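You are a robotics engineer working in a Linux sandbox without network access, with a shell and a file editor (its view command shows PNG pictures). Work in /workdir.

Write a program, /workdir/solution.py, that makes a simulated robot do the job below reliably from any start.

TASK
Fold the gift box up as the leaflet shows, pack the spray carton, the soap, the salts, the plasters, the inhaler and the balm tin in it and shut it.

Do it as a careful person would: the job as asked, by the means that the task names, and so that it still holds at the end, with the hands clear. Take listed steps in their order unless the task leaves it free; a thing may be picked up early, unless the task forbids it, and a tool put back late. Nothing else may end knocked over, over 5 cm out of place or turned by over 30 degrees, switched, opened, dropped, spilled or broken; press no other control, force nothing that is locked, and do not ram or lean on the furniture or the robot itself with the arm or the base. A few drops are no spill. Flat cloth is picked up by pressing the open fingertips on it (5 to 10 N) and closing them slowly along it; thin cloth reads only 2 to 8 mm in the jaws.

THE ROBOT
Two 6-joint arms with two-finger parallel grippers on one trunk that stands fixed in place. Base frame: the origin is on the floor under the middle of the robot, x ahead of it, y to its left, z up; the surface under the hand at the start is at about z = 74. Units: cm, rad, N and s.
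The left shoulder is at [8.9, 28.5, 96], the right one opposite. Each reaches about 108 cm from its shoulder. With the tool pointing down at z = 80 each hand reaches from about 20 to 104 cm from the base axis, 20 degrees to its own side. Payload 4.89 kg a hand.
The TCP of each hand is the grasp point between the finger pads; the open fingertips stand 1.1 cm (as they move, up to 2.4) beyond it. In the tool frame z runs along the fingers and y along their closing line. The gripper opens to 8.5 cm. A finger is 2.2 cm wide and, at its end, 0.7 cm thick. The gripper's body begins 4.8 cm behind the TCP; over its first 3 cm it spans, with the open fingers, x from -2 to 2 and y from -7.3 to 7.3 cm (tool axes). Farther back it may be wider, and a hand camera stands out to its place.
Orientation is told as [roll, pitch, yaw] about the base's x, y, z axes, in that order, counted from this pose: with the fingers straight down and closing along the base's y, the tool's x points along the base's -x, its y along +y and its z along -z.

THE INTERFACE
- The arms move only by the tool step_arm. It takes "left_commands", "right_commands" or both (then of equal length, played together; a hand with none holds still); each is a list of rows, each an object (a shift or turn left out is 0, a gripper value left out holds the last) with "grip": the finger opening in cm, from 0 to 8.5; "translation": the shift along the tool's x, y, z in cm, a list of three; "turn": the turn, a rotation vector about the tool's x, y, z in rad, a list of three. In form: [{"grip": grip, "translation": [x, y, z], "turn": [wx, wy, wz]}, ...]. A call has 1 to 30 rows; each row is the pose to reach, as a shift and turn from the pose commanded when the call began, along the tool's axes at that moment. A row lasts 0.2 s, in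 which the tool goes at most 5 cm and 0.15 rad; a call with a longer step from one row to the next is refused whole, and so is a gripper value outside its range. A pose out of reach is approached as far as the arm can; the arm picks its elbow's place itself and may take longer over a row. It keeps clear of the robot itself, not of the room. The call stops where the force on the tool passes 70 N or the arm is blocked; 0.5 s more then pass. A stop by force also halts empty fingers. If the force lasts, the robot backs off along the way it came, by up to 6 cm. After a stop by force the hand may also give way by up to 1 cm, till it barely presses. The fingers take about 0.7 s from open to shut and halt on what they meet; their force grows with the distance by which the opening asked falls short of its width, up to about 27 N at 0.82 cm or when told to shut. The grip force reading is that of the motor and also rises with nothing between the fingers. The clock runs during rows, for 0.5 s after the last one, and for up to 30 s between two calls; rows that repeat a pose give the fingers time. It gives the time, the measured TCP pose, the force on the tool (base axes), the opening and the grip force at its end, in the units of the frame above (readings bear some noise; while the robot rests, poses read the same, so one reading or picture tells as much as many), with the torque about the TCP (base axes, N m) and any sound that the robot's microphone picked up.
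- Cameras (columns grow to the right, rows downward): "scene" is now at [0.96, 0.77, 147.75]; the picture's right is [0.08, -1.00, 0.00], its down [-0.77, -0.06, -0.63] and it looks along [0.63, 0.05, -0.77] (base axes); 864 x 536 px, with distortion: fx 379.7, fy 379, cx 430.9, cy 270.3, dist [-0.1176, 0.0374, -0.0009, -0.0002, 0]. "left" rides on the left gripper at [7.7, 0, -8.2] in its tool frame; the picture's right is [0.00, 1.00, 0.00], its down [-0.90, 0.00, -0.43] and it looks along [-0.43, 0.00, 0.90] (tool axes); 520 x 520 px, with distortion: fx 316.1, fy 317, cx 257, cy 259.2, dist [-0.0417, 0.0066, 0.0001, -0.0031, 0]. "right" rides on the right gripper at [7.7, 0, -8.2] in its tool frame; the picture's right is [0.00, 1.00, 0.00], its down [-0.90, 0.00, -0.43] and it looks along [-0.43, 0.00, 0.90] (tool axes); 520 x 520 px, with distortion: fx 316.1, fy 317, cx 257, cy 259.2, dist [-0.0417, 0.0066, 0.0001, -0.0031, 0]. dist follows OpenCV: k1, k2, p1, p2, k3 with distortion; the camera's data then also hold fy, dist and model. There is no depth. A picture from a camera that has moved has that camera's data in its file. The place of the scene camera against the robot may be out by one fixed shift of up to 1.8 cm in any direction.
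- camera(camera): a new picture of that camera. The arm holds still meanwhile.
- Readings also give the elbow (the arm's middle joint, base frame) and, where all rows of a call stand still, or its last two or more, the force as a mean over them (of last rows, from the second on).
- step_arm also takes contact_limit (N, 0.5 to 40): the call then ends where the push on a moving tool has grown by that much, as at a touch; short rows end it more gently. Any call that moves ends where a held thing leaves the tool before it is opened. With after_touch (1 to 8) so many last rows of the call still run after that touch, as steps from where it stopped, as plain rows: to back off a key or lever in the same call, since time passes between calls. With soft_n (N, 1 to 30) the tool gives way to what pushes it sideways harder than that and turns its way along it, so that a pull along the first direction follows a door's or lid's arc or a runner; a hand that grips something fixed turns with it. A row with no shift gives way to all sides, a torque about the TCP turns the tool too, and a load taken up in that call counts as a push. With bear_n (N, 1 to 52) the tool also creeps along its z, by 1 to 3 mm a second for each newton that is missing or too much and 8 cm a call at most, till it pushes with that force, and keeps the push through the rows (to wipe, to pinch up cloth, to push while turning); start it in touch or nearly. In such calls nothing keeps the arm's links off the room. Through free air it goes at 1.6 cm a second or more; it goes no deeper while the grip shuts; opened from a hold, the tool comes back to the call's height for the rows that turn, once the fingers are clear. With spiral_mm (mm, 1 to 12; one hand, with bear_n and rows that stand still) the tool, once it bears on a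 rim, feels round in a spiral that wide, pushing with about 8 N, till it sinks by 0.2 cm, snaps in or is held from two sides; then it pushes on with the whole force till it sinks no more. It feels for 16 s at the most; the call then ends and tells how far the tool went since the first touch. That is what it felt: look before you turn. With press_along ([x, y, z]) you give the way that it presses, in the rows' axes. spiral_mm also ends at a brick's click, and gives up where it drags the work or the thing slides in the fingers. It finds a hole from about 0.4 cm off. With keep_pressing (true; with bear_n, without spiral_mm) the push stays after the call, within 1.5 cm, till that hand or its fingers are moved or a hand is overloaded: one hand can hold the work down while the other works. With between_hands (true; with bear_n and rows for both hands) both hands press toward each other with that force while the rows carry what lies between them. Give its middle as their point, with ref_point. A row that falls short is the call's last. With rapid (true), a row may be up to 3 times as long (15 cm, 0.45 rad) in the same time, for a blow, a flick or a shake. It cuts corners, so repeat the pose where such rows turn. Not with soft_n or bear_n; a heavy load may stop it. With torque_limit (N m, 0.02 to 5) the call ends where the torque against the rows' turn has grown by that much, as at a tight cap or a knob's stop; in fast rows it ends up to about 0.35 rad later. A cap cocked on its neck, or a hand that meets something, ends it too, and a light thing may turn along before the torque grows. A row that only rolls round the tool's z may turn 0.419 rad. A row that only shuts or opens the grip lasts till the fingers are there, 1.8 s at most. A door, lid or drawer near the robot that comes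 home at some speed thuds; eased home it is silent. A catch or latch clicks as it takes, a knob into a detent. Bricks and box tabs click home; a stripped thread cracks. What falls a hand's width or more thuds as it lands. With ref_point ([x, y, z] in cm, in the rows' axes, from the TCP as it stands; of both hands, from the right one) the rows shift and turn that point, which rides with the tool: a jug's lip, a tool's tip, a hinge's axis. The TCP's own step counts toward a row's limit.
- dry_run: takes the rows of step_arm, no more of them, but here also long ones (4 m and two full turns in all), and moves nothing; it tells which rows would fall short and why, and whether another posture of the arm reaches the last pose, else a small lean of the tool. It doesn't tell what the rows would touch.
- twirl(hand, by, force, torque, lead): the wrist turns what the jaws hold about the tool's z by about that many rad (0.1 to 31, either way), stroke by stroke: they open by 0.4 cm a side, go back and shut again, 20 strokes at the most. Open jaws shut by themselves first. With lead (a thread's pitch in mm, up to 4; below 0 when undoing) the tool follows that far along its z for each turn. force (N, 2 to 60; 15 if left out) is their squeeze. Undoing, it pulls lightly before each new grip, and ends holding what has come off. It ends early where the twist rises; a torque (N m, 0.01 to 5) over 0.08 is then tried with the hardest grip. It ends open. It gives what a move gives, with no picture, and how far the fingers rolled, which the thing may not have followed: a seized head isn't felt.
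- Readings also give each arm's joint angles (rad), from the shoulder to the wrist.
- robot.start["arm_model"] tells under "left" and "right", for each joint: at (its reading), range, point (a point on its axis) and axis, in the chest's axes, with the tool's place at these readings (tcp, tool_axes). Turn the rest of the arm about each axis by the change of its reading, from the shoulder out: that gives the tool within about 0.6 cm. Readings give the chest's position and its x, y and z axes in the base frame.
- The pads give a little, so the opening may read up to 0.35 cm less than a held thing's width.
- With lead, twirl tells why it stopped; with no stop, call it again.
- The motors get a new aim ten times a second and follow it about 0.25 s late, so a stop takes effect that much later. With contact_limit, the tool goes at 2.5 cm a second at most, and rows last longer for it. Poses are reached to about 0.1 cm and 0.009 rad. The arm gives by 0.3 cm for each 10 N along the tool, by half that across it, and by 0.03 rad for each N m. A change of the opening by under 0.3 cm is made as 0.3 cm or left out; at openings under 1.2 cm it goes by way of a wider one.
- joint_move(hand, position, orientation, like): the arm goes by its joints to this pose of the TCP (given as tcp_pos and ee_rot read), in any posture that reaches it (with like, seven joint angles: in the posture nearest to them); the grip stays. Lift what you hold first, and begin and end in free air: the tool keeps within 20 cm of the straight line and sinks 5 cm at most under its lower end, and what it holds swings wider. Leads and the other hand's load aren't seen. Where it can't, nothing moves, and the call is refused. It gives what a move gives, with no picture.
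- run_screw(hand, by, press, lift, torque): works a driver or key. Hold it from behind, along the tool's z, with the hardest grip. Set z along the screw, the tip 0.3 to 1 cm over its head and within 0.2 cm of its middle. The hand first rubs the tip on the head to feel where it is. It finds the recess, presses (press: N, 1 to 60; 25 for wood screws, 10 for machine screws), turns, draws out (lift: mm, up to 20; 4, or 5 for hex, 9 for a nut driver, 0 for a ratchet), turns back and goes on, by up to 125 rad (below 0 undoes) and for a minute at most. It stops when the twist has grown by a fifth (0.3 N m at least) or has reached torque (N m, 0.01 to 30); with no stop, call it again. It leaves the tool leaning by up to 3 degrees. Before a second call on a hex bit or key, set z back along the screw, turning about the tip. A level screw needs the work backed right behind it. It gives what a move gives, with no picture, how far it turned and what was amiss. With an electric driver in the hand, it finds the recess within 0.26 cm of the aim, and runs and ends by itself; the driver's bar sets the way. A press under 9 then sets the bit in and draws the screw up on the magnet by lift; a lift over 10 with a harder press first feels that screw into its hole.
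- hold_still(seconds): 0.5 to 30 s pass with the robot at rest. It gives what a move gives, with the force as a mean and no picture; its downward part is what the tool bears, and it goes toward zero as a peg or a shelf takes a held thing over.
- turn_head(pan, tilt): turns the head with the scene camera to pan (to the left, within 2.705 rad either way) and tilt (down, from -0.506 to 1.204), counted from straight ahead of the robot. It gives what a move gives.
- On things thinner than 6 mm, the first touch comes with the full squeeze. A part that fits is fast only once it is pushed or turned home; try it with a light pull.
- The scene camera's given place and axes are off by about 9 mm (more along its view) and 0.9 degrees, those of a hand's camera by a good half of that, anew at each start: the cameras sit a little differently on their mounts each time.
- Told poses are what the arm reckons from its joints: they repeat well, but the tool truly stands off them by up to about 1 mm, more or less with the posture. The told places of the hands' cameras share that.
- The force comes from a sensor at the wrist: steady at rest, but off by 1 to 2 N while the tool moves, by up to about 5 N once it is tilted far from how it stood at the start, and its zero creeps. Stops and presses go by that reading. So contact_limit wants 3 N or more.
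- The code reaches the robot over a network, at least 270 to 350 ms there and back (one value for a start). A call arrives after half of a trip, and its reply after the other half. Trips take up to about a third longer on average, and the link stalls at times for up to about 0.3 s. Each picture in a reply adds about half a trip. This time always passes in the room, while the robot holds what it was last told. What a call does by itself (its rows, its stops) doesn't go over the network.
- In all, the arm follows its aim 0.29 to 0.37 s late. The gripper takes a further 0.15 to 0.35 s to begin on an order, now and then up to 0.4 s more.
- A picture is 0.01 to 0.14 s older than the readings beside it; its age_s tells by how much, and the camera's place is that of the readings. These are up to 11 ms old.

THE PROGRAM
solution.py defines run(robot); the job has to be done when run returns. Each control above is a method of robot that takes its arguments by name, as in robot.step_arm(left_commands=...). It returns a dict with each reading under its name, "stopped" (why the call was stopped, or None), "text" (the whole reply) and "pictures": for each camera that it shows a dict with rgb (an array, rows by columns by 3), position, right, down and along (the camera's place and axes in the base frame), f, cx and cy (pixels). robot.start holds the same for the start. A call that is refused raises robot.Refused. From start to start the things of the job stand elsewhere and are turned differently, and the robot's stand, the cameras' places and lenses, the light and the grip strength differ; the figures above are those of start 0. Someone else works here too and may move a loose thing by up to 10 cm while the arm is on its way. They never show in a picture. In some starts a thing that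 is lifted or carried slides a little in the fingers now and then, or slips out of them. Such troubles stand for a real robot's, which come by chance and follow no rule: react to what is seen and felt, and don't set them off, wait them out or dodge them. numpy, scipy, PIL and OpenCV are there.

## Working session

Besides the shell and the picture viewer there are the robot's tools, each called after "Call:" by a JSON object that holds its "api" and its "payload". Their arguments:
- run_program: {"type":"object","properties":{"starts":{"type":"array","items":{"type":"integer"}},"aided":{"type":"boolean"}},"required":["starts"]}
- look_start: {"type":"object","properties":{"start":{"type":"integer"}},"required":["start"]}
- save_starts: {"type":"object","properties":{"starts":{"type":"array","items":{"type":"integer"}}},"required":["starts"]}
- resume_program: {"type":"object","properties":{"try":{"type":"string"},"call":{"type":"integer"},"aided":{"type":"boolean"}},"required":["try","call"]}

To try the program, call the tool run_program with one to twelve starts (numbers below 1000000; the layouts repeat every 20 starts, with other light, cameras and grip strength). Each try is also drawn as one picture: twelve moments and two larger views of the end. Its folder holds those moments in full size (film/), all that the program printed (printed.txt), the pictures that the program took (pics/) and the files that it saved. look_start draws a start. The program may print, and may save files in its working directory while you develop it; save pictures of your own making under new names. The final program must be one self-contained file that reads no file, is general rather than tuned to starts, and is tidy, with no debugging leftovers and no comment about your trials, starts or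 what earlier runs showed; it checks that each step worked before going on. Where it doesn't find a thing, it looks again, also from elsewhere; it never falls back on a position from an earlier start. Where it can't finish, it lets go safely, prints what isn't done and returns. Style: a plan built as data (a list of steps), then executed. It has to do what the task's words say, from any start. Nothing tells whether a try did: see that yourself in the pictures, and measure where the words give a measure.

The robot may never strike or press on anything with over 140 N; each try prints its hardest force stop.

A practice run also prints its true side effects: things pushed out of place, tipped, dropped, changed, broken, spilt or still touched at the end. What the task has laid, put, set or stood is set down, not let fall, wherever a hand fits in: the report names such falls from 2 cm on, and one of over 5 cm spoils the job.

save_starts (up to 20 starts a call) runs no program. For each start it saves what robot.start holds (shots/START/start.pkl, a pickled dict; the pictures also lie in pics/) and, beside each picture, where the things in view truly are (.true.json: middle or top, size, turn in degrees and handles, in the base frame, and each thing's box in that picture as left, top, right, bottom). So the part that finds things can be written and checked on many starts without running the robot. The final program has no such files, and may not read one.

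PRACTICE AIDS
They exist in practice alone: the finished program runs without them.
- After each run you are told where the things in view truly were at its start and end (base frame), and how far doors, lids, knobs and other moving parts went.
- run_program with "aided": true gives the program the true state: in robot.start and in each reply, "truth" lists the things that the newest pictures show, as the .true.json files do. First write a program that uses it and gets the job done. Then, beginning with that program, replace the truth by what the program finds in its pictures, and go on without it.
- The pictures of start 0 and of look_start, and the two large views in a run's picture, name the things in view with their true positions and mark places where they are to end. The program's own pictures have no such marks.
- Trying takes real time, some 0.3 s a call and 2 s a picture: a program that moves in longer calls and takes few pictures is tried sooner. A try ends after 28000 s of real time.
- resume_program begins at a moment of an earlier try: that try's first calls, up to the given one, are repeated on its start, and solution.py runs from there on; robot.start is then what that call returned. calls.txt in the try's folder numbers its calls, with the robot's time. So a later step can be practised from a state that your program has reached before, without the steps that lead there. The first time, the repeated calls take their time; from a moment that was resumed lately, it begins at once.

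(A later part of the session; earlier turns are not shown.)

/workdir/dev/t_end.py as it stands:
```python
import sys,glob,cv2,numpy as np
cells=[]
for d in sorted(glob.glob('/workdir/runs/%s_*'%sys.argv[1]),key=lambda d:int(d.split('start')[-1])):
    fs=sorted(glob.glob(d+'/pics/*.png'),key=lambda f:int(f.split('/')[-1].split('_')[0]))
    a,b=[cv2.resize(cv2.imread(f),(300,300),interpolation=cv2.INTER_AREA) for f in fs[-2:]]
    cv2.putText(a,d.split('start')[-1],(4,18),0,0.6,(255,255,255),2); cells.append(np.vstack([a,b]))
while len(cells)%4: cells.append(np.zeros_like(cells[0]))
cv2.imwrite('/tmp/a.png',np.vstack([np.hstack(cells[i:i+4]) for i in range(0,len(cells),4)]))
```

Call:
{"api": "run_program", "payload": {"starts": [1814,2114,2201,2318,2413,2500,2604], "aided": false}}

```text
start 1814: the program ran to its end; ended at 1111 s after 460 calls; force stops 0; side effects: none; picture: runs/092_start1814/film.png
truly, at the start (base frame, cm): gift box middle [47.4, -7.6, 74.1], turned -169.0 degrees; spray carton middle [41.9, 22.5, 75.6], turned -38.0 degrees; gift box inside top [47.4, -7.7, 74.3], turned -169.0 degrees; soap middle [62.7, 23.9, 75.0], turned -179.0 degrees; salts middle [62.3, -43.6, 75.1], turned -131.0 degrees; plasters middle [69.7, -37.2, 74.8], turned -59.0 degrees; inhaler middle [37.3, -39.6, 75.1], turned -100.0 degrees; balm tin middle [39.5, 30.9, 74.9], turned 22.0 degrees; gift box left front ear middle [57.2, 4.4, 74.1], turned to -0.0 degrees (shut 90.0, open 0.0); gift box inner wall middle [44.4, 7.1, 74.1], turned to -0.0 degrees (shut 90.0, open 0.0); gift box wall top middle [44.9, 4.5, 74.1], turned to -0.0 degrees (shut 90.0, open 0.0); gift box front wall middle [45.5, 1.8, 74.1], turned to -0.0 degrees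 (shut 90.0, open 0.0); gift box left side middle [59.2, -5.2, 74.1], turned to 0.0 degrees (shut 90.0, open 0.0); gift box left lid wing middle [61.9, -23.9, 74.1], turned to 0.0 degrees (shut 90.0, open 0.0); gift box lid flap middle [52.8, -34.2, 74.1], turned to 0.0 degrees (shut 90.0, open 0.0); gift box right front ear middle [33.6, -0.4, 74.1], turned to -0.0 degrees (shut 90.0, open 0.0)
truly, at the end (base frame, cm): gift box middle [46.4, -7.5, 74.1], turned -168.0 degrees; gift box inside top [46.5, -7.6, 74.3], turned -168.0 degrees; yellow sample bottle middle [40.6, -60.0, 77.5], turned -105.0 degrees; purple sample bottle middle [51.6, -59.0, 77.5], turned -78.0 degrees; gift box wall top middle [45.1, -0.7, 79.0], turned to 81.6 degrees (shut 90.0, open 0.0); red sample bottle middle [45.6, -67.0, 77.5], turned -87.0 degrees; gift box right back ear middle [41.0, -15.6, 76.6], turned to 89.6 degrees (shut 90.0, open 0.0); gift box front wall middle [45.0, -0.4, 76.6], turned to 89.5 degrees (shut 90.0, open 0.0); gift box back wall middle [47.9, -14.6, 76.6], turned to 87.6 degrees (shut 90.0, open 0.0); gift box inner wall middle [45.1, -1.1, 76.7], turned to 97.4 degrees (shut 90.0, open 0.0); gift box lid flap middle [45.2, -1.6, 76.3], turned to 84.4 degrees (shut 90.0, open 0.0); gift box right front ear middle [38.5, -2.1, 76.6], turned to 89.6 degrees (shut 90.0, open 0.0); wooden tray middle [50.0, 51.8, 75.5], turned -90.0 degrees; green sample bottle middle [57.6, -68.0, 77.5], turned -96.0 degrees; gift box right lid wing middle [37.8, -9.7, 76.8], turned to 99.9 degrees (shut 90.0, open 0.0); gift box right side middle [37.0, -9.4, 76.6], turned to 89.7 degrees (shut 90.0, open 0.0)
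truly, parts that move: gift box left front ear turns from 90 (shut) to 0 (open) degrees: -0 at the start, -13.6 to 143.5 on the way, 89.6 at the end; gift box inner wall turns from 90 (shut) to 0 (open) degrees: -0 at the start, -0.2 to 110.3 on the way, 97.4 at the end; gift box wall top turns from 90 (shut) to 0 (open) degrees: -0 at the start, -0.5 to 97.6 on the way, 81.6 at the end; gift box front wall turns from 90 (shut) to 0 (open) degrees: -0 at the start, -0 to 90.9 on the way, 89.5 at the end; gift box left side turns from 90 (shut) to 0 (open) degrees: 0 at the start, 0 to 141 on the way, 88.8 at the end; gift box left lid wing turns from 90 (shut) to 0 (open) degrees: 0 at the start, 0 to 171 on the way, 99.3 at the end; gift box lid flap turns from 90 (shut) to 0 (open) degrees: 0 at the start, 0 to 100.7 on the way, 84.4 at the end; gift box right front ear turns from 90 (shut) to 0 (open) degrees: -0 at the start, -27.9 to 142.1 on the way, 89.6 at the end
pack the inhaler: it has slipped out of the fingers

start 2114: the program ran to its end; ended at 1123 s after 458 calls; force stops 0; side effects: none; picture: runs/092_start2114/film.png
truly, at the start (base frame, cm): gift box middle [47.4, -7.6, 74.1], turned -169.0 degrees; spray carton middle [42.0, 22.5, 75.6], turned -38.0 degrees; gift box inside top [47.4, -7.7, 74.3], turned -169.0 degrees; soap middle [62.7, 23.9, 75.0], turned -180.0 degrees; salts middle [62.2, -43.6, 75.1], turned -131.0 degrees; plasters middle [69.7, -37.3, 74.8], turned -59.0 degrees; inhaler middle [37.2, -39.6, 75.1], turned -100.0 degrees; balm tin middle [39.5, 30.9, 74.9], turned 22.0 degrees; gift box left front ear middle [57.2, 4.4, 74.1], turned to -0.0 degrees (shut 90.0, open 0.0); gift box inner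 wall middle [44.4, 7.1, 74.1], turned to -0.0 degrees (shut 90.0, open 0.0); gift box wall top middle [44.9, 4.5, 74.1], turned to -0.0 degrees (shut 90.0, open 0.0); gift box front wall middle [45.5, 1.8, 74.1], turned to -0.0 degrees (shut 90.0, open 0.0); box leaflet middle [77.1, -6.8, 87.3], turned -93.0 degrees; gift box left side middle [59.2, -5.2, 74.1], turned to 0.0 degrees (shut 90.0, open 0.0); gift box lid flap middle [52.8, -34.3, 74.1], turned to 0.0 degrees (shut 90.0, open 0.0); gift box left lid wing middle [61.9, -23.9, 74.1], turned to 0.0 degrees (shut 90.0, open 0.0)
truly, at the end (base frame, cm): gift box middle [46.2, -7.5, 74.1], turned -169.0 degrees; gift box inside top [46.3, -7.7, 74.3], turned -169.0 degrees; yellow sample bottle middle [40.6, -60.0, 77.5], turned -105.0 degrees; purple sample bottle middle [51.6, -59.0, 77.5], turned -78.0 degrees; red sample bottle middle [45.6, -67.0, 77.5], turned -87.0 degrees; gift box wall top middle [44.9, -0.8, 79.0], turned to 81.4 degrees (shut 90.0, open 0.0); gift box right back ear middle [40.8, -15.6, 76.6], turned to 89.7 degrees (shut 90.0, open 0.0); gift box front wall middle [44.8, -0.5, 76.6], turned to 89.5 degrees (shut 90.0, open 0.0); gift box inner wall middle [45.0, -1.2, 76.7], turned to 97.7 degrees (shut 90.0, open 0.0); gift box back wall middle [47.7, -14.6, 76.6], turned to 87.6 degrees (shut 90.0, open 0.0); gift box lid flap middle [45.0, -1.6, 76.3], turned to 84.4 degrees (shut 90.0, open 0.0); wooden tray middle [50.0, 51.8, 75.5], turned -90.0 degrees; green sample bottle middle [57.6, -68.0, 77.5], turned -96.0 degrees; gift box right lid wing middle [37.6, -9.8, 76.8], turned to 99.7 degrees (shut 90.0, open 0.0); blue sample bottle middle [39.6, -74.0, 77.5],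 turned -69.0 degrees; gift box right side middle [36.8, -9.4, 76.6], turned to 89.7 degrees (shut 90.0, open 0.0)
truly, parts that move: gift box left front ear turns from 90 (shut) to 0 (open) degrees: -0 at the start, -20.7 to 143.2 on the way, 89.6 at the end; gift box inner wall turns from 90 (shut) to 0 (open) degrees: -0 at the start, -0 to 109.4 on the way, 97.7 at the end; gift box wall top turns from 90 (shut) to 0 (open) degrees: -0 at the start, -0 to 97.7 on the way, 81.4 at the end; gift box front wall turns from 90 (shut) to 0 (open) degrees: -0 at the start, -0 to 91.2 on the way, 89.5 at the end; gift box left side turns from 90 (shut) to 0 (open) degrees: 0 at the start, 0 to 143.5 on the way, 88.8 at the end; gift box lid flap turns from 90 (shut) to 0 (open) degrees: 0 at the start, 0 to 101.2 on the way, 84.4 at the end; gift box left lid wing turns from 90 (shut) to 0 (open) degrees: 0 at the start, 0 to 172 on the way, 99.7 at the end; gift box lid turns from 90 (shut) to 0 (open) degrees: -0 at the start, -0.2 to 95.2 on the way, 95.2 at the end
pack the soap: it has slipped out of the fingers
pack the salts: the fingers have not closed on the middle of the salts

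start 2201: the program ran to its end; ended at 1124 s after 445 calls; force stops 0; side effects: none; picture: runs/092_start2201/film.png
truly, at the start (base frame, cm): gift box middle [59.9, -1.2, 74.1], turned -163.0 degrees; spray carton middle [58.0, 36.4, 75.6], turned -109.0 degrees; gift box inside top [59.9, -1.3, 74.3], turned -163.0 degrees; soap middle [87.4, 26.8, 75.0], turned -142.0 degrees; salts middle [48.0, -22.1, 75.1], turned 57.0 degrees; plasters middle [83.4, -31.8, 74.8], turned -126.0 degrees; inhaler middle [59.5, -36.6, 75.1], turned 45.0 degrees; balm tin middle [91.9, 35.0, 74.9], turned -91.0 degrees; gift box right lid wing middle [54.9, -22.5, 74.1], turned to 0.0 degrees (shut 90.0, open 0.0); gift box lid middle [65.3, -19.0, 74.1], turned to -0.0 degrees (shut 90.0, open 0.0); gift box right back ear middle [51.2, -13.8, 74.1], turned to 0.0 degrees (shut 90.0, open 0.0); gift box back wall middle [62.7, -10.3, 74.1], turned to -0.0 degrees (shut 90.0, open 0.0); gift box lid flap middle [67.9, -27.2, 74.1], turned to 0.0 degrees (shut 90.0, open 0.0); gift box right side middle [48.3, -4.7, 74.1], turned to 0.0 degrees (shut 90.0, open 0.0); gift box left lid wing middle [76.0, -16.0, 74.1], turned to 0.0 degrees (shut 90.0, open 0.0); gift box left front ear middle [68.5, 11.7, 74.1], turned to -0.0 degrees (shut 90.0, open 0.0)
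truly, at the end (base frame, cm): gift box middle [59.0, -1.0, 74.1], turned -163.0 degrees; gift box inside top [59.0, -1.2, 74.3], turned -163.0 degrees; yellow sample bottle middle [55.6, -50.0, 77.5], turned -105.0 degrees; purple sample bottle middle [66.6, -49.0, 77.5], turned -78.0 degrees; red sample bottle middle [60.6, -57.0, 77.5], turned -87.0 degrees; gift box right back ear middle [54.3, -9.6, 76.6], turned to 89.7 degrees (shut 90.0, open 0.0); gift box wall top middle [57.0, 5.5, 79.0], turned to 81.2 degrees (shut 90.0, open 0.0); gift box front wall middle [56.9, 5.9, 76.6], turned to 89.5 degrees (shut 90.0, open 0.0); gift box inner wall middle [57.1, 5.2, 76.7], turned to 98.0 degrees (shut 90.0, open 0.0); gift box back wall middle [61.1, -8.0, 76.6], turned to 87.6 degrees (shut 90.0, open 0.0); gift box lid flap middle [57.2, 4.7, 76.3], turned to 84.3 degrees (shut 90.0, open 0.0); blue sample bottle middle [54.6, -64.0, 77.5], turned -69.0 degrees; green sample bottle middle [72.6, -58.0, 77.5], turned -96.0 degrees; gift box right lid wing middle [50.6, -4.1, 76.8], turned to 99.0 degrees (shut 90.0, open 0.0); gift box right side middle [49.7, -3.8, 76.6], turned to 89.7 degrees (shut 90.0, open 0.0); gift box lid middle [59.2, -1.7, 78.6], turned to 95.2 degrees (shut 90.0, open 0.0)
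truly, parts that move: gift box right lid wing turns from 90 (shut) to 0 (open) degrees: 0 at the start, 0 to 170.3 on the way, 99 at the end; gift box lid turns from 90 (shut) to 0 (open) degrees: -0 at the start, -0.1 to 95.2 on the way, 95.2 at the end; gift box right back ear turns from 90 (shut) to 0 (open) degrees: 0 at the start, -21.6 to 145.9 on the way, 89.7 at the end; gift box back wall turns from 90 (shut) to 0 (open) degrees: -0 at the start, -0.1 to 87.7 on the way, 87.6 at the end; gift box lid flap turns from 90 (shut) to 0 (open) degrees: 0 at the start, 0 to 100.9 on the way, 84.3 at the end; gift box right side turns from 90 (shut) to 0 (open) degrees: 0 at the start, 0 to 143.8 on the way, 89.7 at the end; gift box left lid wing turns from 90 (shut) to 0 (open) degrees: 0 at the start, 0 to 172 on the way, 100 at the end; gift box left front ear turns from 90 (shut) to 0 (open) degrees: -0 at the start, -20.2 to 142 on the way, 89.6 at the end

start 2318: the program ran to its end; ended at 1049 s after 423 calls; force stops 0; side effects: none; picture: runs/092_start2318/film.png
truly, at the start (base frame, cm): gift box middle [67.2, 1.6, 74.1], turned -175.0 degrees; spray carton middle [66.2, 28.3, 75.6], turned -95.0 degrees; gift box inside top [67.2, 1.4, 74.3], turned -175.0 degrees; soap middle [75.7, 25.1, 75.0], turned -99.0 degrees; salts middle [90.9, -30.3, 75.1], turned 168.0 degrees; plasters middle [72.1, -46.8, 74.8], turned 132.0 degrees; inhaler middle [56.4, -41.3, 75.1], turned -106.0 degrees; balm tin middle [88.1, 33.1, 74.9], turned -128.0 degrees; gift box inner wall middle [65.9, 16.5, 74.1], turned to -0.0 degrees (shut 90.0, open 0.0); gift box right lid wing middle [57.7, -18.2, 74.1], turned to 0.0 degrees (shut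 90.0, open 0.0); gift box wall top middle [66.2, 13.9, 74.1], turned to -0.0 degrees (shut 90.0, open 0.0); gift box front wall middle [66.4, 11.1, 74.1], turned to -0.0 degrees (shut 90.0, open 0.0); gift box right front ear middle [54.4, 10.3, 74.1], turned to -0.0 degrees (shut 90.0, open 0.0); gift box lid flap middle [69.4, -25.5, 74.1], turned to 0.0 degrees (shut 90.0, open 0.0); gift box lid middle [68.7, -17.0, 74.1], turned to -0.0 degrees (shut 90.0, open 0.0); gift box right back ear middle [55.9, -8.9, 74.1], turned to 0.0 degrees (shut 90.0, open 0.0)
truly, at the end (base frame, cm): gift box middle [68.1, 1.7, 74.1], turned -175.0 degrees; gift box inside top [68.1, 1.5, 74.3], turned -175.0 degrees; yellow sample bottle middle [60.6, -55.0, 77.5], turned -105.0 degrees; purple sample bottle middle [71.6, -54.0, 77.5], turned -78.0 degrees; wooden tray middle [70.0, 56.8, 75.5], turned -90.0 degrees; gift box wall top middle [67.5, 8.5, 79.0], turned to 80.9 degrees (shut 90.0, open 0.0); gift box front wall middle [67.4, 8.8, 76.6], turned to 89.5 degrees (shut 90.0, open 0.0); gift box back wall middle [68.7, -5.6, 76.6], turned to 87.6 degrees (shut 90.0, open 0.0); gift box inner wall middle [67.5, 8.1, 76.7], turned to 98.1 degrees (shut 90.0, open 0.0); gift box lid flap middle [67.5, 7.7, 76.3], turned to 84.4 degrees (shut 90.0, open 0.0); red sample bottle middle [65.6, -62.0, 77.5], turned -87.0 degrees; gift box lid middle [68.1, 1.0, 78.6], turned to 95.2 degrees (shut 90.0, open 0.0); gift box right lid wing middle [59.2, 0.4, 76.8], turned to 98.3 degrees (shut 90.0, open 0.0); gift box right side middle [58.4, 0.8, 76.6], turned to 89.7 degrees (shut 90.0, open 0.0); green sample bottle middle [77.6, -63.0, 77.5], turned -96.0 degrees; blue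 sample bottle middle [59.6, -69.0, 77.5], turned -69.0 degrees
truly, parts that move: gift box inner wall turns from 90 (shut) to 0 (open) degrees: -0 at the start, -0 to 109.9 on the way, 98.1 at the end; gift box right lid wing turns from 90 (shut) to 0 (open) degrees: 0 at the start, 0 to 168.8 on the way, 98.3 at the end; gift box wall top turns from 90 (shut) to 0 (open) degrees: -0 at the start, -0.3 to 98.5 on the way, 80.9 at the end; gift box front wall turns from 90 (shut) to 0 (open) degrees: -0 at the start, -0 to 91.8 on the way, 89.5 at the end; gift box right front ear turns from 90 (shut) to 0 (open) degrees: -0 at the start, -14.7 to 143.1 on the way, 89.6 at the end; gift box lid flap turns from 90 (shut) to 0 (open) degrees: 0 at the start, 0 to 100.4 on the way, 84.4 at the end; gift box lid turns from 90 (shut) to 0 (open) degrees: -0 at the start, -0.2 to 95.2 on the way, 95.2 at the end; gift box right back ear turns from 90 (shut) to 0 (open) degrees: 0 at the start, -14.7 to 146.1 on the way, 89.7 at the end

start 2413: the program ran to its end; ended at 1026 s after 418 calls; force stops 0; side effects: none; picture: runs/092_start2413/film.png
truly, at the start (base frame, cm): gift box middle [59.9, -2.7, 74.1], turned 15.0 degrees; spray carton middle [73.8, 37.6, 75.6], turned 119.0 degrees; gift box inside top [59.9, -2.6, 74.3], turned 15.0 degrees; soap middle [85.3, 33.6, 75.0], turned 48.0 degrees; salts middle [61.2, -31.4, 75.1], turned -95.0 degrees; plasters middle [81.9, -28.3, 74.8], turned 45.0 degrees; inhaler middle [49.6, -31.0, 75.1], turned -116.0 degrees; balm tin middle [61.2, 32.1, 74.9], turned -145.0 degrees; gift box inner wall middle [63.9, -17.2, 74.1], turned to 0.0 degrees (shut 90.0, open 0.0); gift box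 wall top middle [63.2, -14.6, 74.1], turned to -0.0 degrees (shut 90.0, open 0.0); gift box front wall middle [62.5, -12.0, 74.1], turned to -0.0 degrees (shut 90.0, open 0.0); gift box left front ear middle [50.9, -15.3, 74.1], turned to -0.0 degrees (shut 90.0, open 0.0); purple sample bottle middle [61.6, -49.0, 77.5], turned -78.0 degrees; gift box right front ear middle [74.1, -8.9, 74.1], turned to -0.0 degrees (shut 90.0, open 0.0); gift box right lid wing middle [65.5, 18.4, 74.1], turned to 0.0 degrees (shut 90.0, open 0.0); yellow sample bottle middle [50.6, -50.0, 77.5], turned -105.0 degrees
truly, at the end (base frame, cm): gift box middle [60.8, -3.4, 74.1], turned 15.0 degrees; spray carton middle [55.3, -3.4, 75.9], turned -75.0 degrees; gift box inside top [60.7, -3.2, 74.3], turned 15.0 degrees; soap middle [62.6, -0.6, 75.3], turned 105.0 degrees; salts middle [66.6, -0.7, 75.4], turned -75.0 degrees; plasters middle [58.6, -1.4, 75.1], turned 105.0 degrees; inhaler middle [59.1, -8.2, 75.4], turned 15.0 degrees; balm tin middle [66.1, -5.6, 75.2], turned -40.0 degrees; yellow sample bottle middle [50.6, -50.0, 77.5], turned -105.0 degrees; purple sample bottle middle [61.6, -49.0, 77.5], turned -78.0 degrees; red sample bottle middle [55.6, -57.0, 77.5], turned -87.0 degrees; green sample bottle middle [67.6, -58.0, 77.5], turned -96.0 degrees; gift box wall top middle [62.5, -10.0, 79.0], turned to 81.1 degrees (shut 90.0, open 0.0); blue sample bottle middle [49.6, -64.0, 77.5], turned -69.0 degrees; gift box back wall middle [58.9, 3.7, 76.6], turned to 87.6 degrees (shut 90.0, open 0.0); gift box right back ear middle [65.8, 5.0, 76.6], turned to 89.7 degrees (shut 90.0, open 0.0)
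truly, parts that move: gift box inner wall turns from 90 (shut) to 0 (open) degrees: 0 at the start, -0.1 to 109.8 on the way, 97.9 at the end; gift box wall top turns from 90 (shut) to 0 (open) degrees: -0 at the start, -0.3 to 97.3 on the way, 81.1 at the end; gift box front wall turns from 90 (shut) to 0 (open) degrees: -0 at the start, -0 to 91.1 on the way, 89.5 at the end; gift box left front ear turns from 90 (shut) to 0 (open) degrees: -0 at the start, -24.6 to 143.2 on the way, 89.6 at the end; gift box right front ear turns from 90 (shut) to 0 (open) degrees: -0 at the start, -18.5 to 143.3 on the way, 89.6 at the end; gift box right lid wing turns from 90 (shut) to 0 (open) degrees: 0 at the start, 0 to 172 on the way, 100 at the end; gift box lid turns from 90 (shut) to 0 (open) degrees: 0 at the start, -0.2 to 95.2 on the way, 95.2 at the end; gift box lid flap turns from 90 (shut) to 0 (open) degrees: 0 at the start, 0 to 101.5 on the way, 84.4 at the end

start 2500: the program ran to its end; ended at 1089 s after 460 calls; force stops 0; side effects: none; picture: runs/092_start2500/film.png
truly, at the start (base frame, cm): gift box middle [54.3, 14.7, 74.1], turned -172.0 degrees; spray carton middle [39.7, 43.0, 75.6], turned 90.0 degrees; gift box inside top [54.3, 14.5, 74.3], turned -172.0 degrees; soap middle [82.0, 25.3, 75.0], turned -8.0 degrees; salts middle [50.3, -37.2, 75.1], turned -161.0 degrees; plasters middle [45.7, -17.8, 74.8], turned 130.0 degrees; inhaler middle [60.1, -35.5, 75.1], turned -140.0 degrees; balm tin middle [73.9, 22.7, 74.9], turned 73.0 degrees; gift box lid flap middle [57.8, -12.3, 74.1], turned to 0.0 degrees (shut 90.0, open 0.0); gift box lid middle [56.7, -3.8, 74.1], turned to 0.0 degrees (shut 90.0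, open 0.0); box leaflet middle [81.9, -7.6, 87.3], turned -88.0 degrees; gift box left lid wing middle [67.7, -2.6, 74.1], turned to 0.0 degrees (shut 90.0, open 0.0); gift box right lid wing middle [45.8, -5.5, 74.1], turned to 0.0 degrees (shut 90.0, open 0.0); gift box left front ear middle [64.9, 25.9, 74.1], turned to -0.0 degrees (shut 90.0, open 0.0); gift box back wall middle [55.5, 5.2, 74.1], turned to -0.0 degrees (shut 90.0, open 0.0); gift box inner wall middle [52.3, 29.6, 74.1], turned to 0.0 degrees (shut 90.0, open 0.0)
truly, at the end (base frame, cm): gift box middle [53.8, 14.7, 74.1], turned -172.0 degrees; gift box inside top [53.8, 14.6, 74.3], turned -172.0 degrees; wooden tray middle [55.0, 61.8, 75.5], turned -90.0 degrees; gift box wall top middle [52.8, 21.5, 79.0], turned to 82.0 degrees (shut 90.0, open 0.0); gift box right back ear middle [47.9, 7.0, 76.6], turned to 89.7 degrees (shut 90.0, open 0.0); gift box front wall middle [52.8, 21.8, 76.6], turned to 89.5 degrees (shut 90.0, open 0.0); gift box inner wall middle [52.9, 21.2, 76.7], turned to 98.0 degrees (shut 90.0, open 0.0); gift box back wall middle [54.8, 7.5, 76.6], turned to 87.6 degrees (shut 90.0, open 0.0); gift box right front ear middle [46.2, 20.6, 76.6], turned to 89.6 degrees (shut 90.0, open 0.0); gift box lid flap middle [53.0, 20.7, 76.5], turned to 83.8 degrees (shut 90.0, open 0.0); yellow sample bottle middle [45.6, -50.0, 77.5], turned -105.0 degrees; purple sample bottle middle [56.6, -49.0, 77.5], turned -78.0 degrees; box leaflet middle [82.0, -7.6, 87.3], turned -89.0 degrees; gift box right lid wing middle [45.0, 13.0, 76.9], turned to 97.9 degrees (shut 90.0, open 0.0); gift box lid middle [53.9, 14.0, 78.7], turned to 94.7 degrees (shut 90.0, open 0.0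); gift box right side middle [44.2, 13.4, 76.6], turned to 89.6 degrees (shut 90.0, open 0.0)
truly, parts that move: gift box lid flap turns from 90 (shut) to 0 (open) degrees: 0 at the start, 0 to 99.8 on the way, 83.8 at the end; gift box lid turns from 90 (shut) to 0 (open) degrees: 0 at the start, -0.2 to 94.7 on the way, 94.7 at the end; gift box left lid wing turns from 90 (shut) to 0 (open) degrees: 0 at the start, 0 to 169.7 on the way, 98.5 at the end; gift box right lid wing turns from 90 (shut) to 0 (open) degrees: 0 at the start, 0 to 168.6 on the way, 97.9 at the end; gift box left front ear turns from 90 (shut) to 0 (open) degrees: -0 at the start, -19.6 to 144.8 on the way, 89.6 at the end; gift box back wall turns from 90 (shut) to 0 (open) degrees: -0 at the start, -0 to 88.1 on the way, 87.6 at the end; gift box inner wall turns from 90 (shut) to 0 (open) degrees: 0 at the start, -0.2 to 109 on the way, 98 at the end; gift box front wall turns from 90 (shut) to 0 (open) degrees: -0 at the start, -0 to 91.6 on the way, 89.5 at the end
pack the salts: the fingers have not closed on the middle of the salts
pack the balm tin: it has slipped out of the fingers

start 2604: the program ran to its end; ended at 1064 s after 429 calls; force stops 0; side effects: none; picture: runs/092_start2604/film.png
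truly, at the start (base frame, cm): gift box middle [57.6, 3.4, 74.1], turned 147.0 degrees; spray carton middle [83.0, 22.7, 75.6], turned 41.0 degrees; gift box inside top [57.5, 3.3, 74.3], turned 147.0 degrees; soap middle [55.5, 27.2, 75.0], turned 142.0 degrees; salts middle [55.3, -32.1, 75.1], turned 104.0 degrees; plasters middle [74.8, -33.7, 74.8], turned 4.0 degrees; inhaler middle [85.9, -34.1, 75.1], turned -51.0 degrees; balm tin middle [69.7, 29.7, 74.9], turned 76.0 degrees; blue sample bottle middle [49.6, -69.0, 77.5], turned -69.0 degrees; yellow sample bottle middle [50.6, -55.0, 77.5], turned -105.0 degrees; red sample bottle middle [55.6, -62.0, 77.5], turned -87.0 degrees; gift box inner wall middle [65.8, 16.0, 74.1], turned to -0.0 degrees (shut 90.0, open 0.0); gift box wall top middle [64.3, 13.8, 74.1], turned to -0.0 degrees (shut 90.0, open 0.0); gift box right front ear middle [52.8, 18.2, 74.1], turned to -0.0 degrees (shut 90.0, open 0.0); gift box front wall middle [62.8, 11.5, 74.1], turned to -0.0 degrees (shut 90.0, open 0.0); purple sample bottle middle [61.6, -54.0, 77.5], turned -78.0 degrees
truly, at the end (base frame, cm): gift box middle [58.4, 3.6, 74.1], turned 148.0 degrees; gift box inside top [58.3, 3.5, 74.3], turned 148.0 degrees; wooden tray middle [60.0, 56.8, 75.5], turned -90.0 degrees; yellow sample bottle middle [50.6, -55.0, 77.5], turned -105.0 degrees; purple sample bottle middle [61.6, -54.0, 77.5], turned -78.0 degrees; gift box back wall middle [54.6, -2.5, 76.6], turned to 87.6 degrees (shut 90.0, open 0.0); gift box wall top middle [62.1, 9.4, 79.0], turned to 81.4 degrees (shut 90.0, open 0.0); gift box right side middle [50.3, 8.8, 76.6], turned to 89.7 degrees (shut 90.0, open 0.0); gift box right lid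 wing middle [50.6, 8.0, 76.8], turned to 98.9 degrees (shut 90.0, open 0.0); gift box front wall middle [62.3, 9.7, 76.6], turned to 89.6 degrees (shut 90.0, open 0.0); gift box inner wall middle [61.9, 9.1, 76.7], turned to 98.9 degrees (shut 90.0, open 0.0); gift box lid flap middle [61.7, 8.8, 76.3], turned to 82.9 degrees (shut 90.0, open 0.0); gift box left lid wing middle [65.7, -1.5, 76.8], turned to 99.3 degrees (shut 90.0, open 0.0); red sample bottle middle [55.6, -62.0, 77.5], turned -87.0 degrees; gift box left side middle [66.6, -1.5, 76.6], turned to 89.7 degrees (shut 90.0, open 0.0); gift box lid middle [58.1, 3.0, 78.6], turned to 95.2 degrees (shut 90.0, open 0.0)
truly, parts that move: gift box inner wall turns from 90 (shut) to 0 (open) degrees: -0 at the start, -0.1 to 109.1 on the way, 98.9 at the end; gift box wall top turns from 90 (shut) to 0 (open) degrees: -0 at the start, -0.4 to 97.7 on the way, 81.4 at the end; gift box right front ear turns from 90 (shut) to 0 (open) degrees: -0 at the start, -19.4 to 142.7 on the way, 89.6 at the end; gift box front wall turns from 90 (shut) to 0 (open) degrees: -0 at the start, -0 to 91.6 on the way, 89.6 at the end; gift box lid turns from 90 (shut) to 0 (open) degrees: -0 at the start, -0.2 to 95.2 on the way, 95.2 at the end; gift box lid flap turns from 90 (shut) to 0 (open) degrees: 0 at the start, 0 to 101 on the way, 82.9 at the end; gift box right lid wing turns from 90 (shut) to 0 (open) degrees: 0 at the start, 0 to 169.6 on the way, 98.9 at the end; gift box back wall turns from 90 (shut) to 0 (open) degrees: -0 at the start, -0 to 87.8 on the way, 87.6 at the end
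```

```bash
cd /workdir/dev; python3 t_end.py 092
```

```text
(no output)
```

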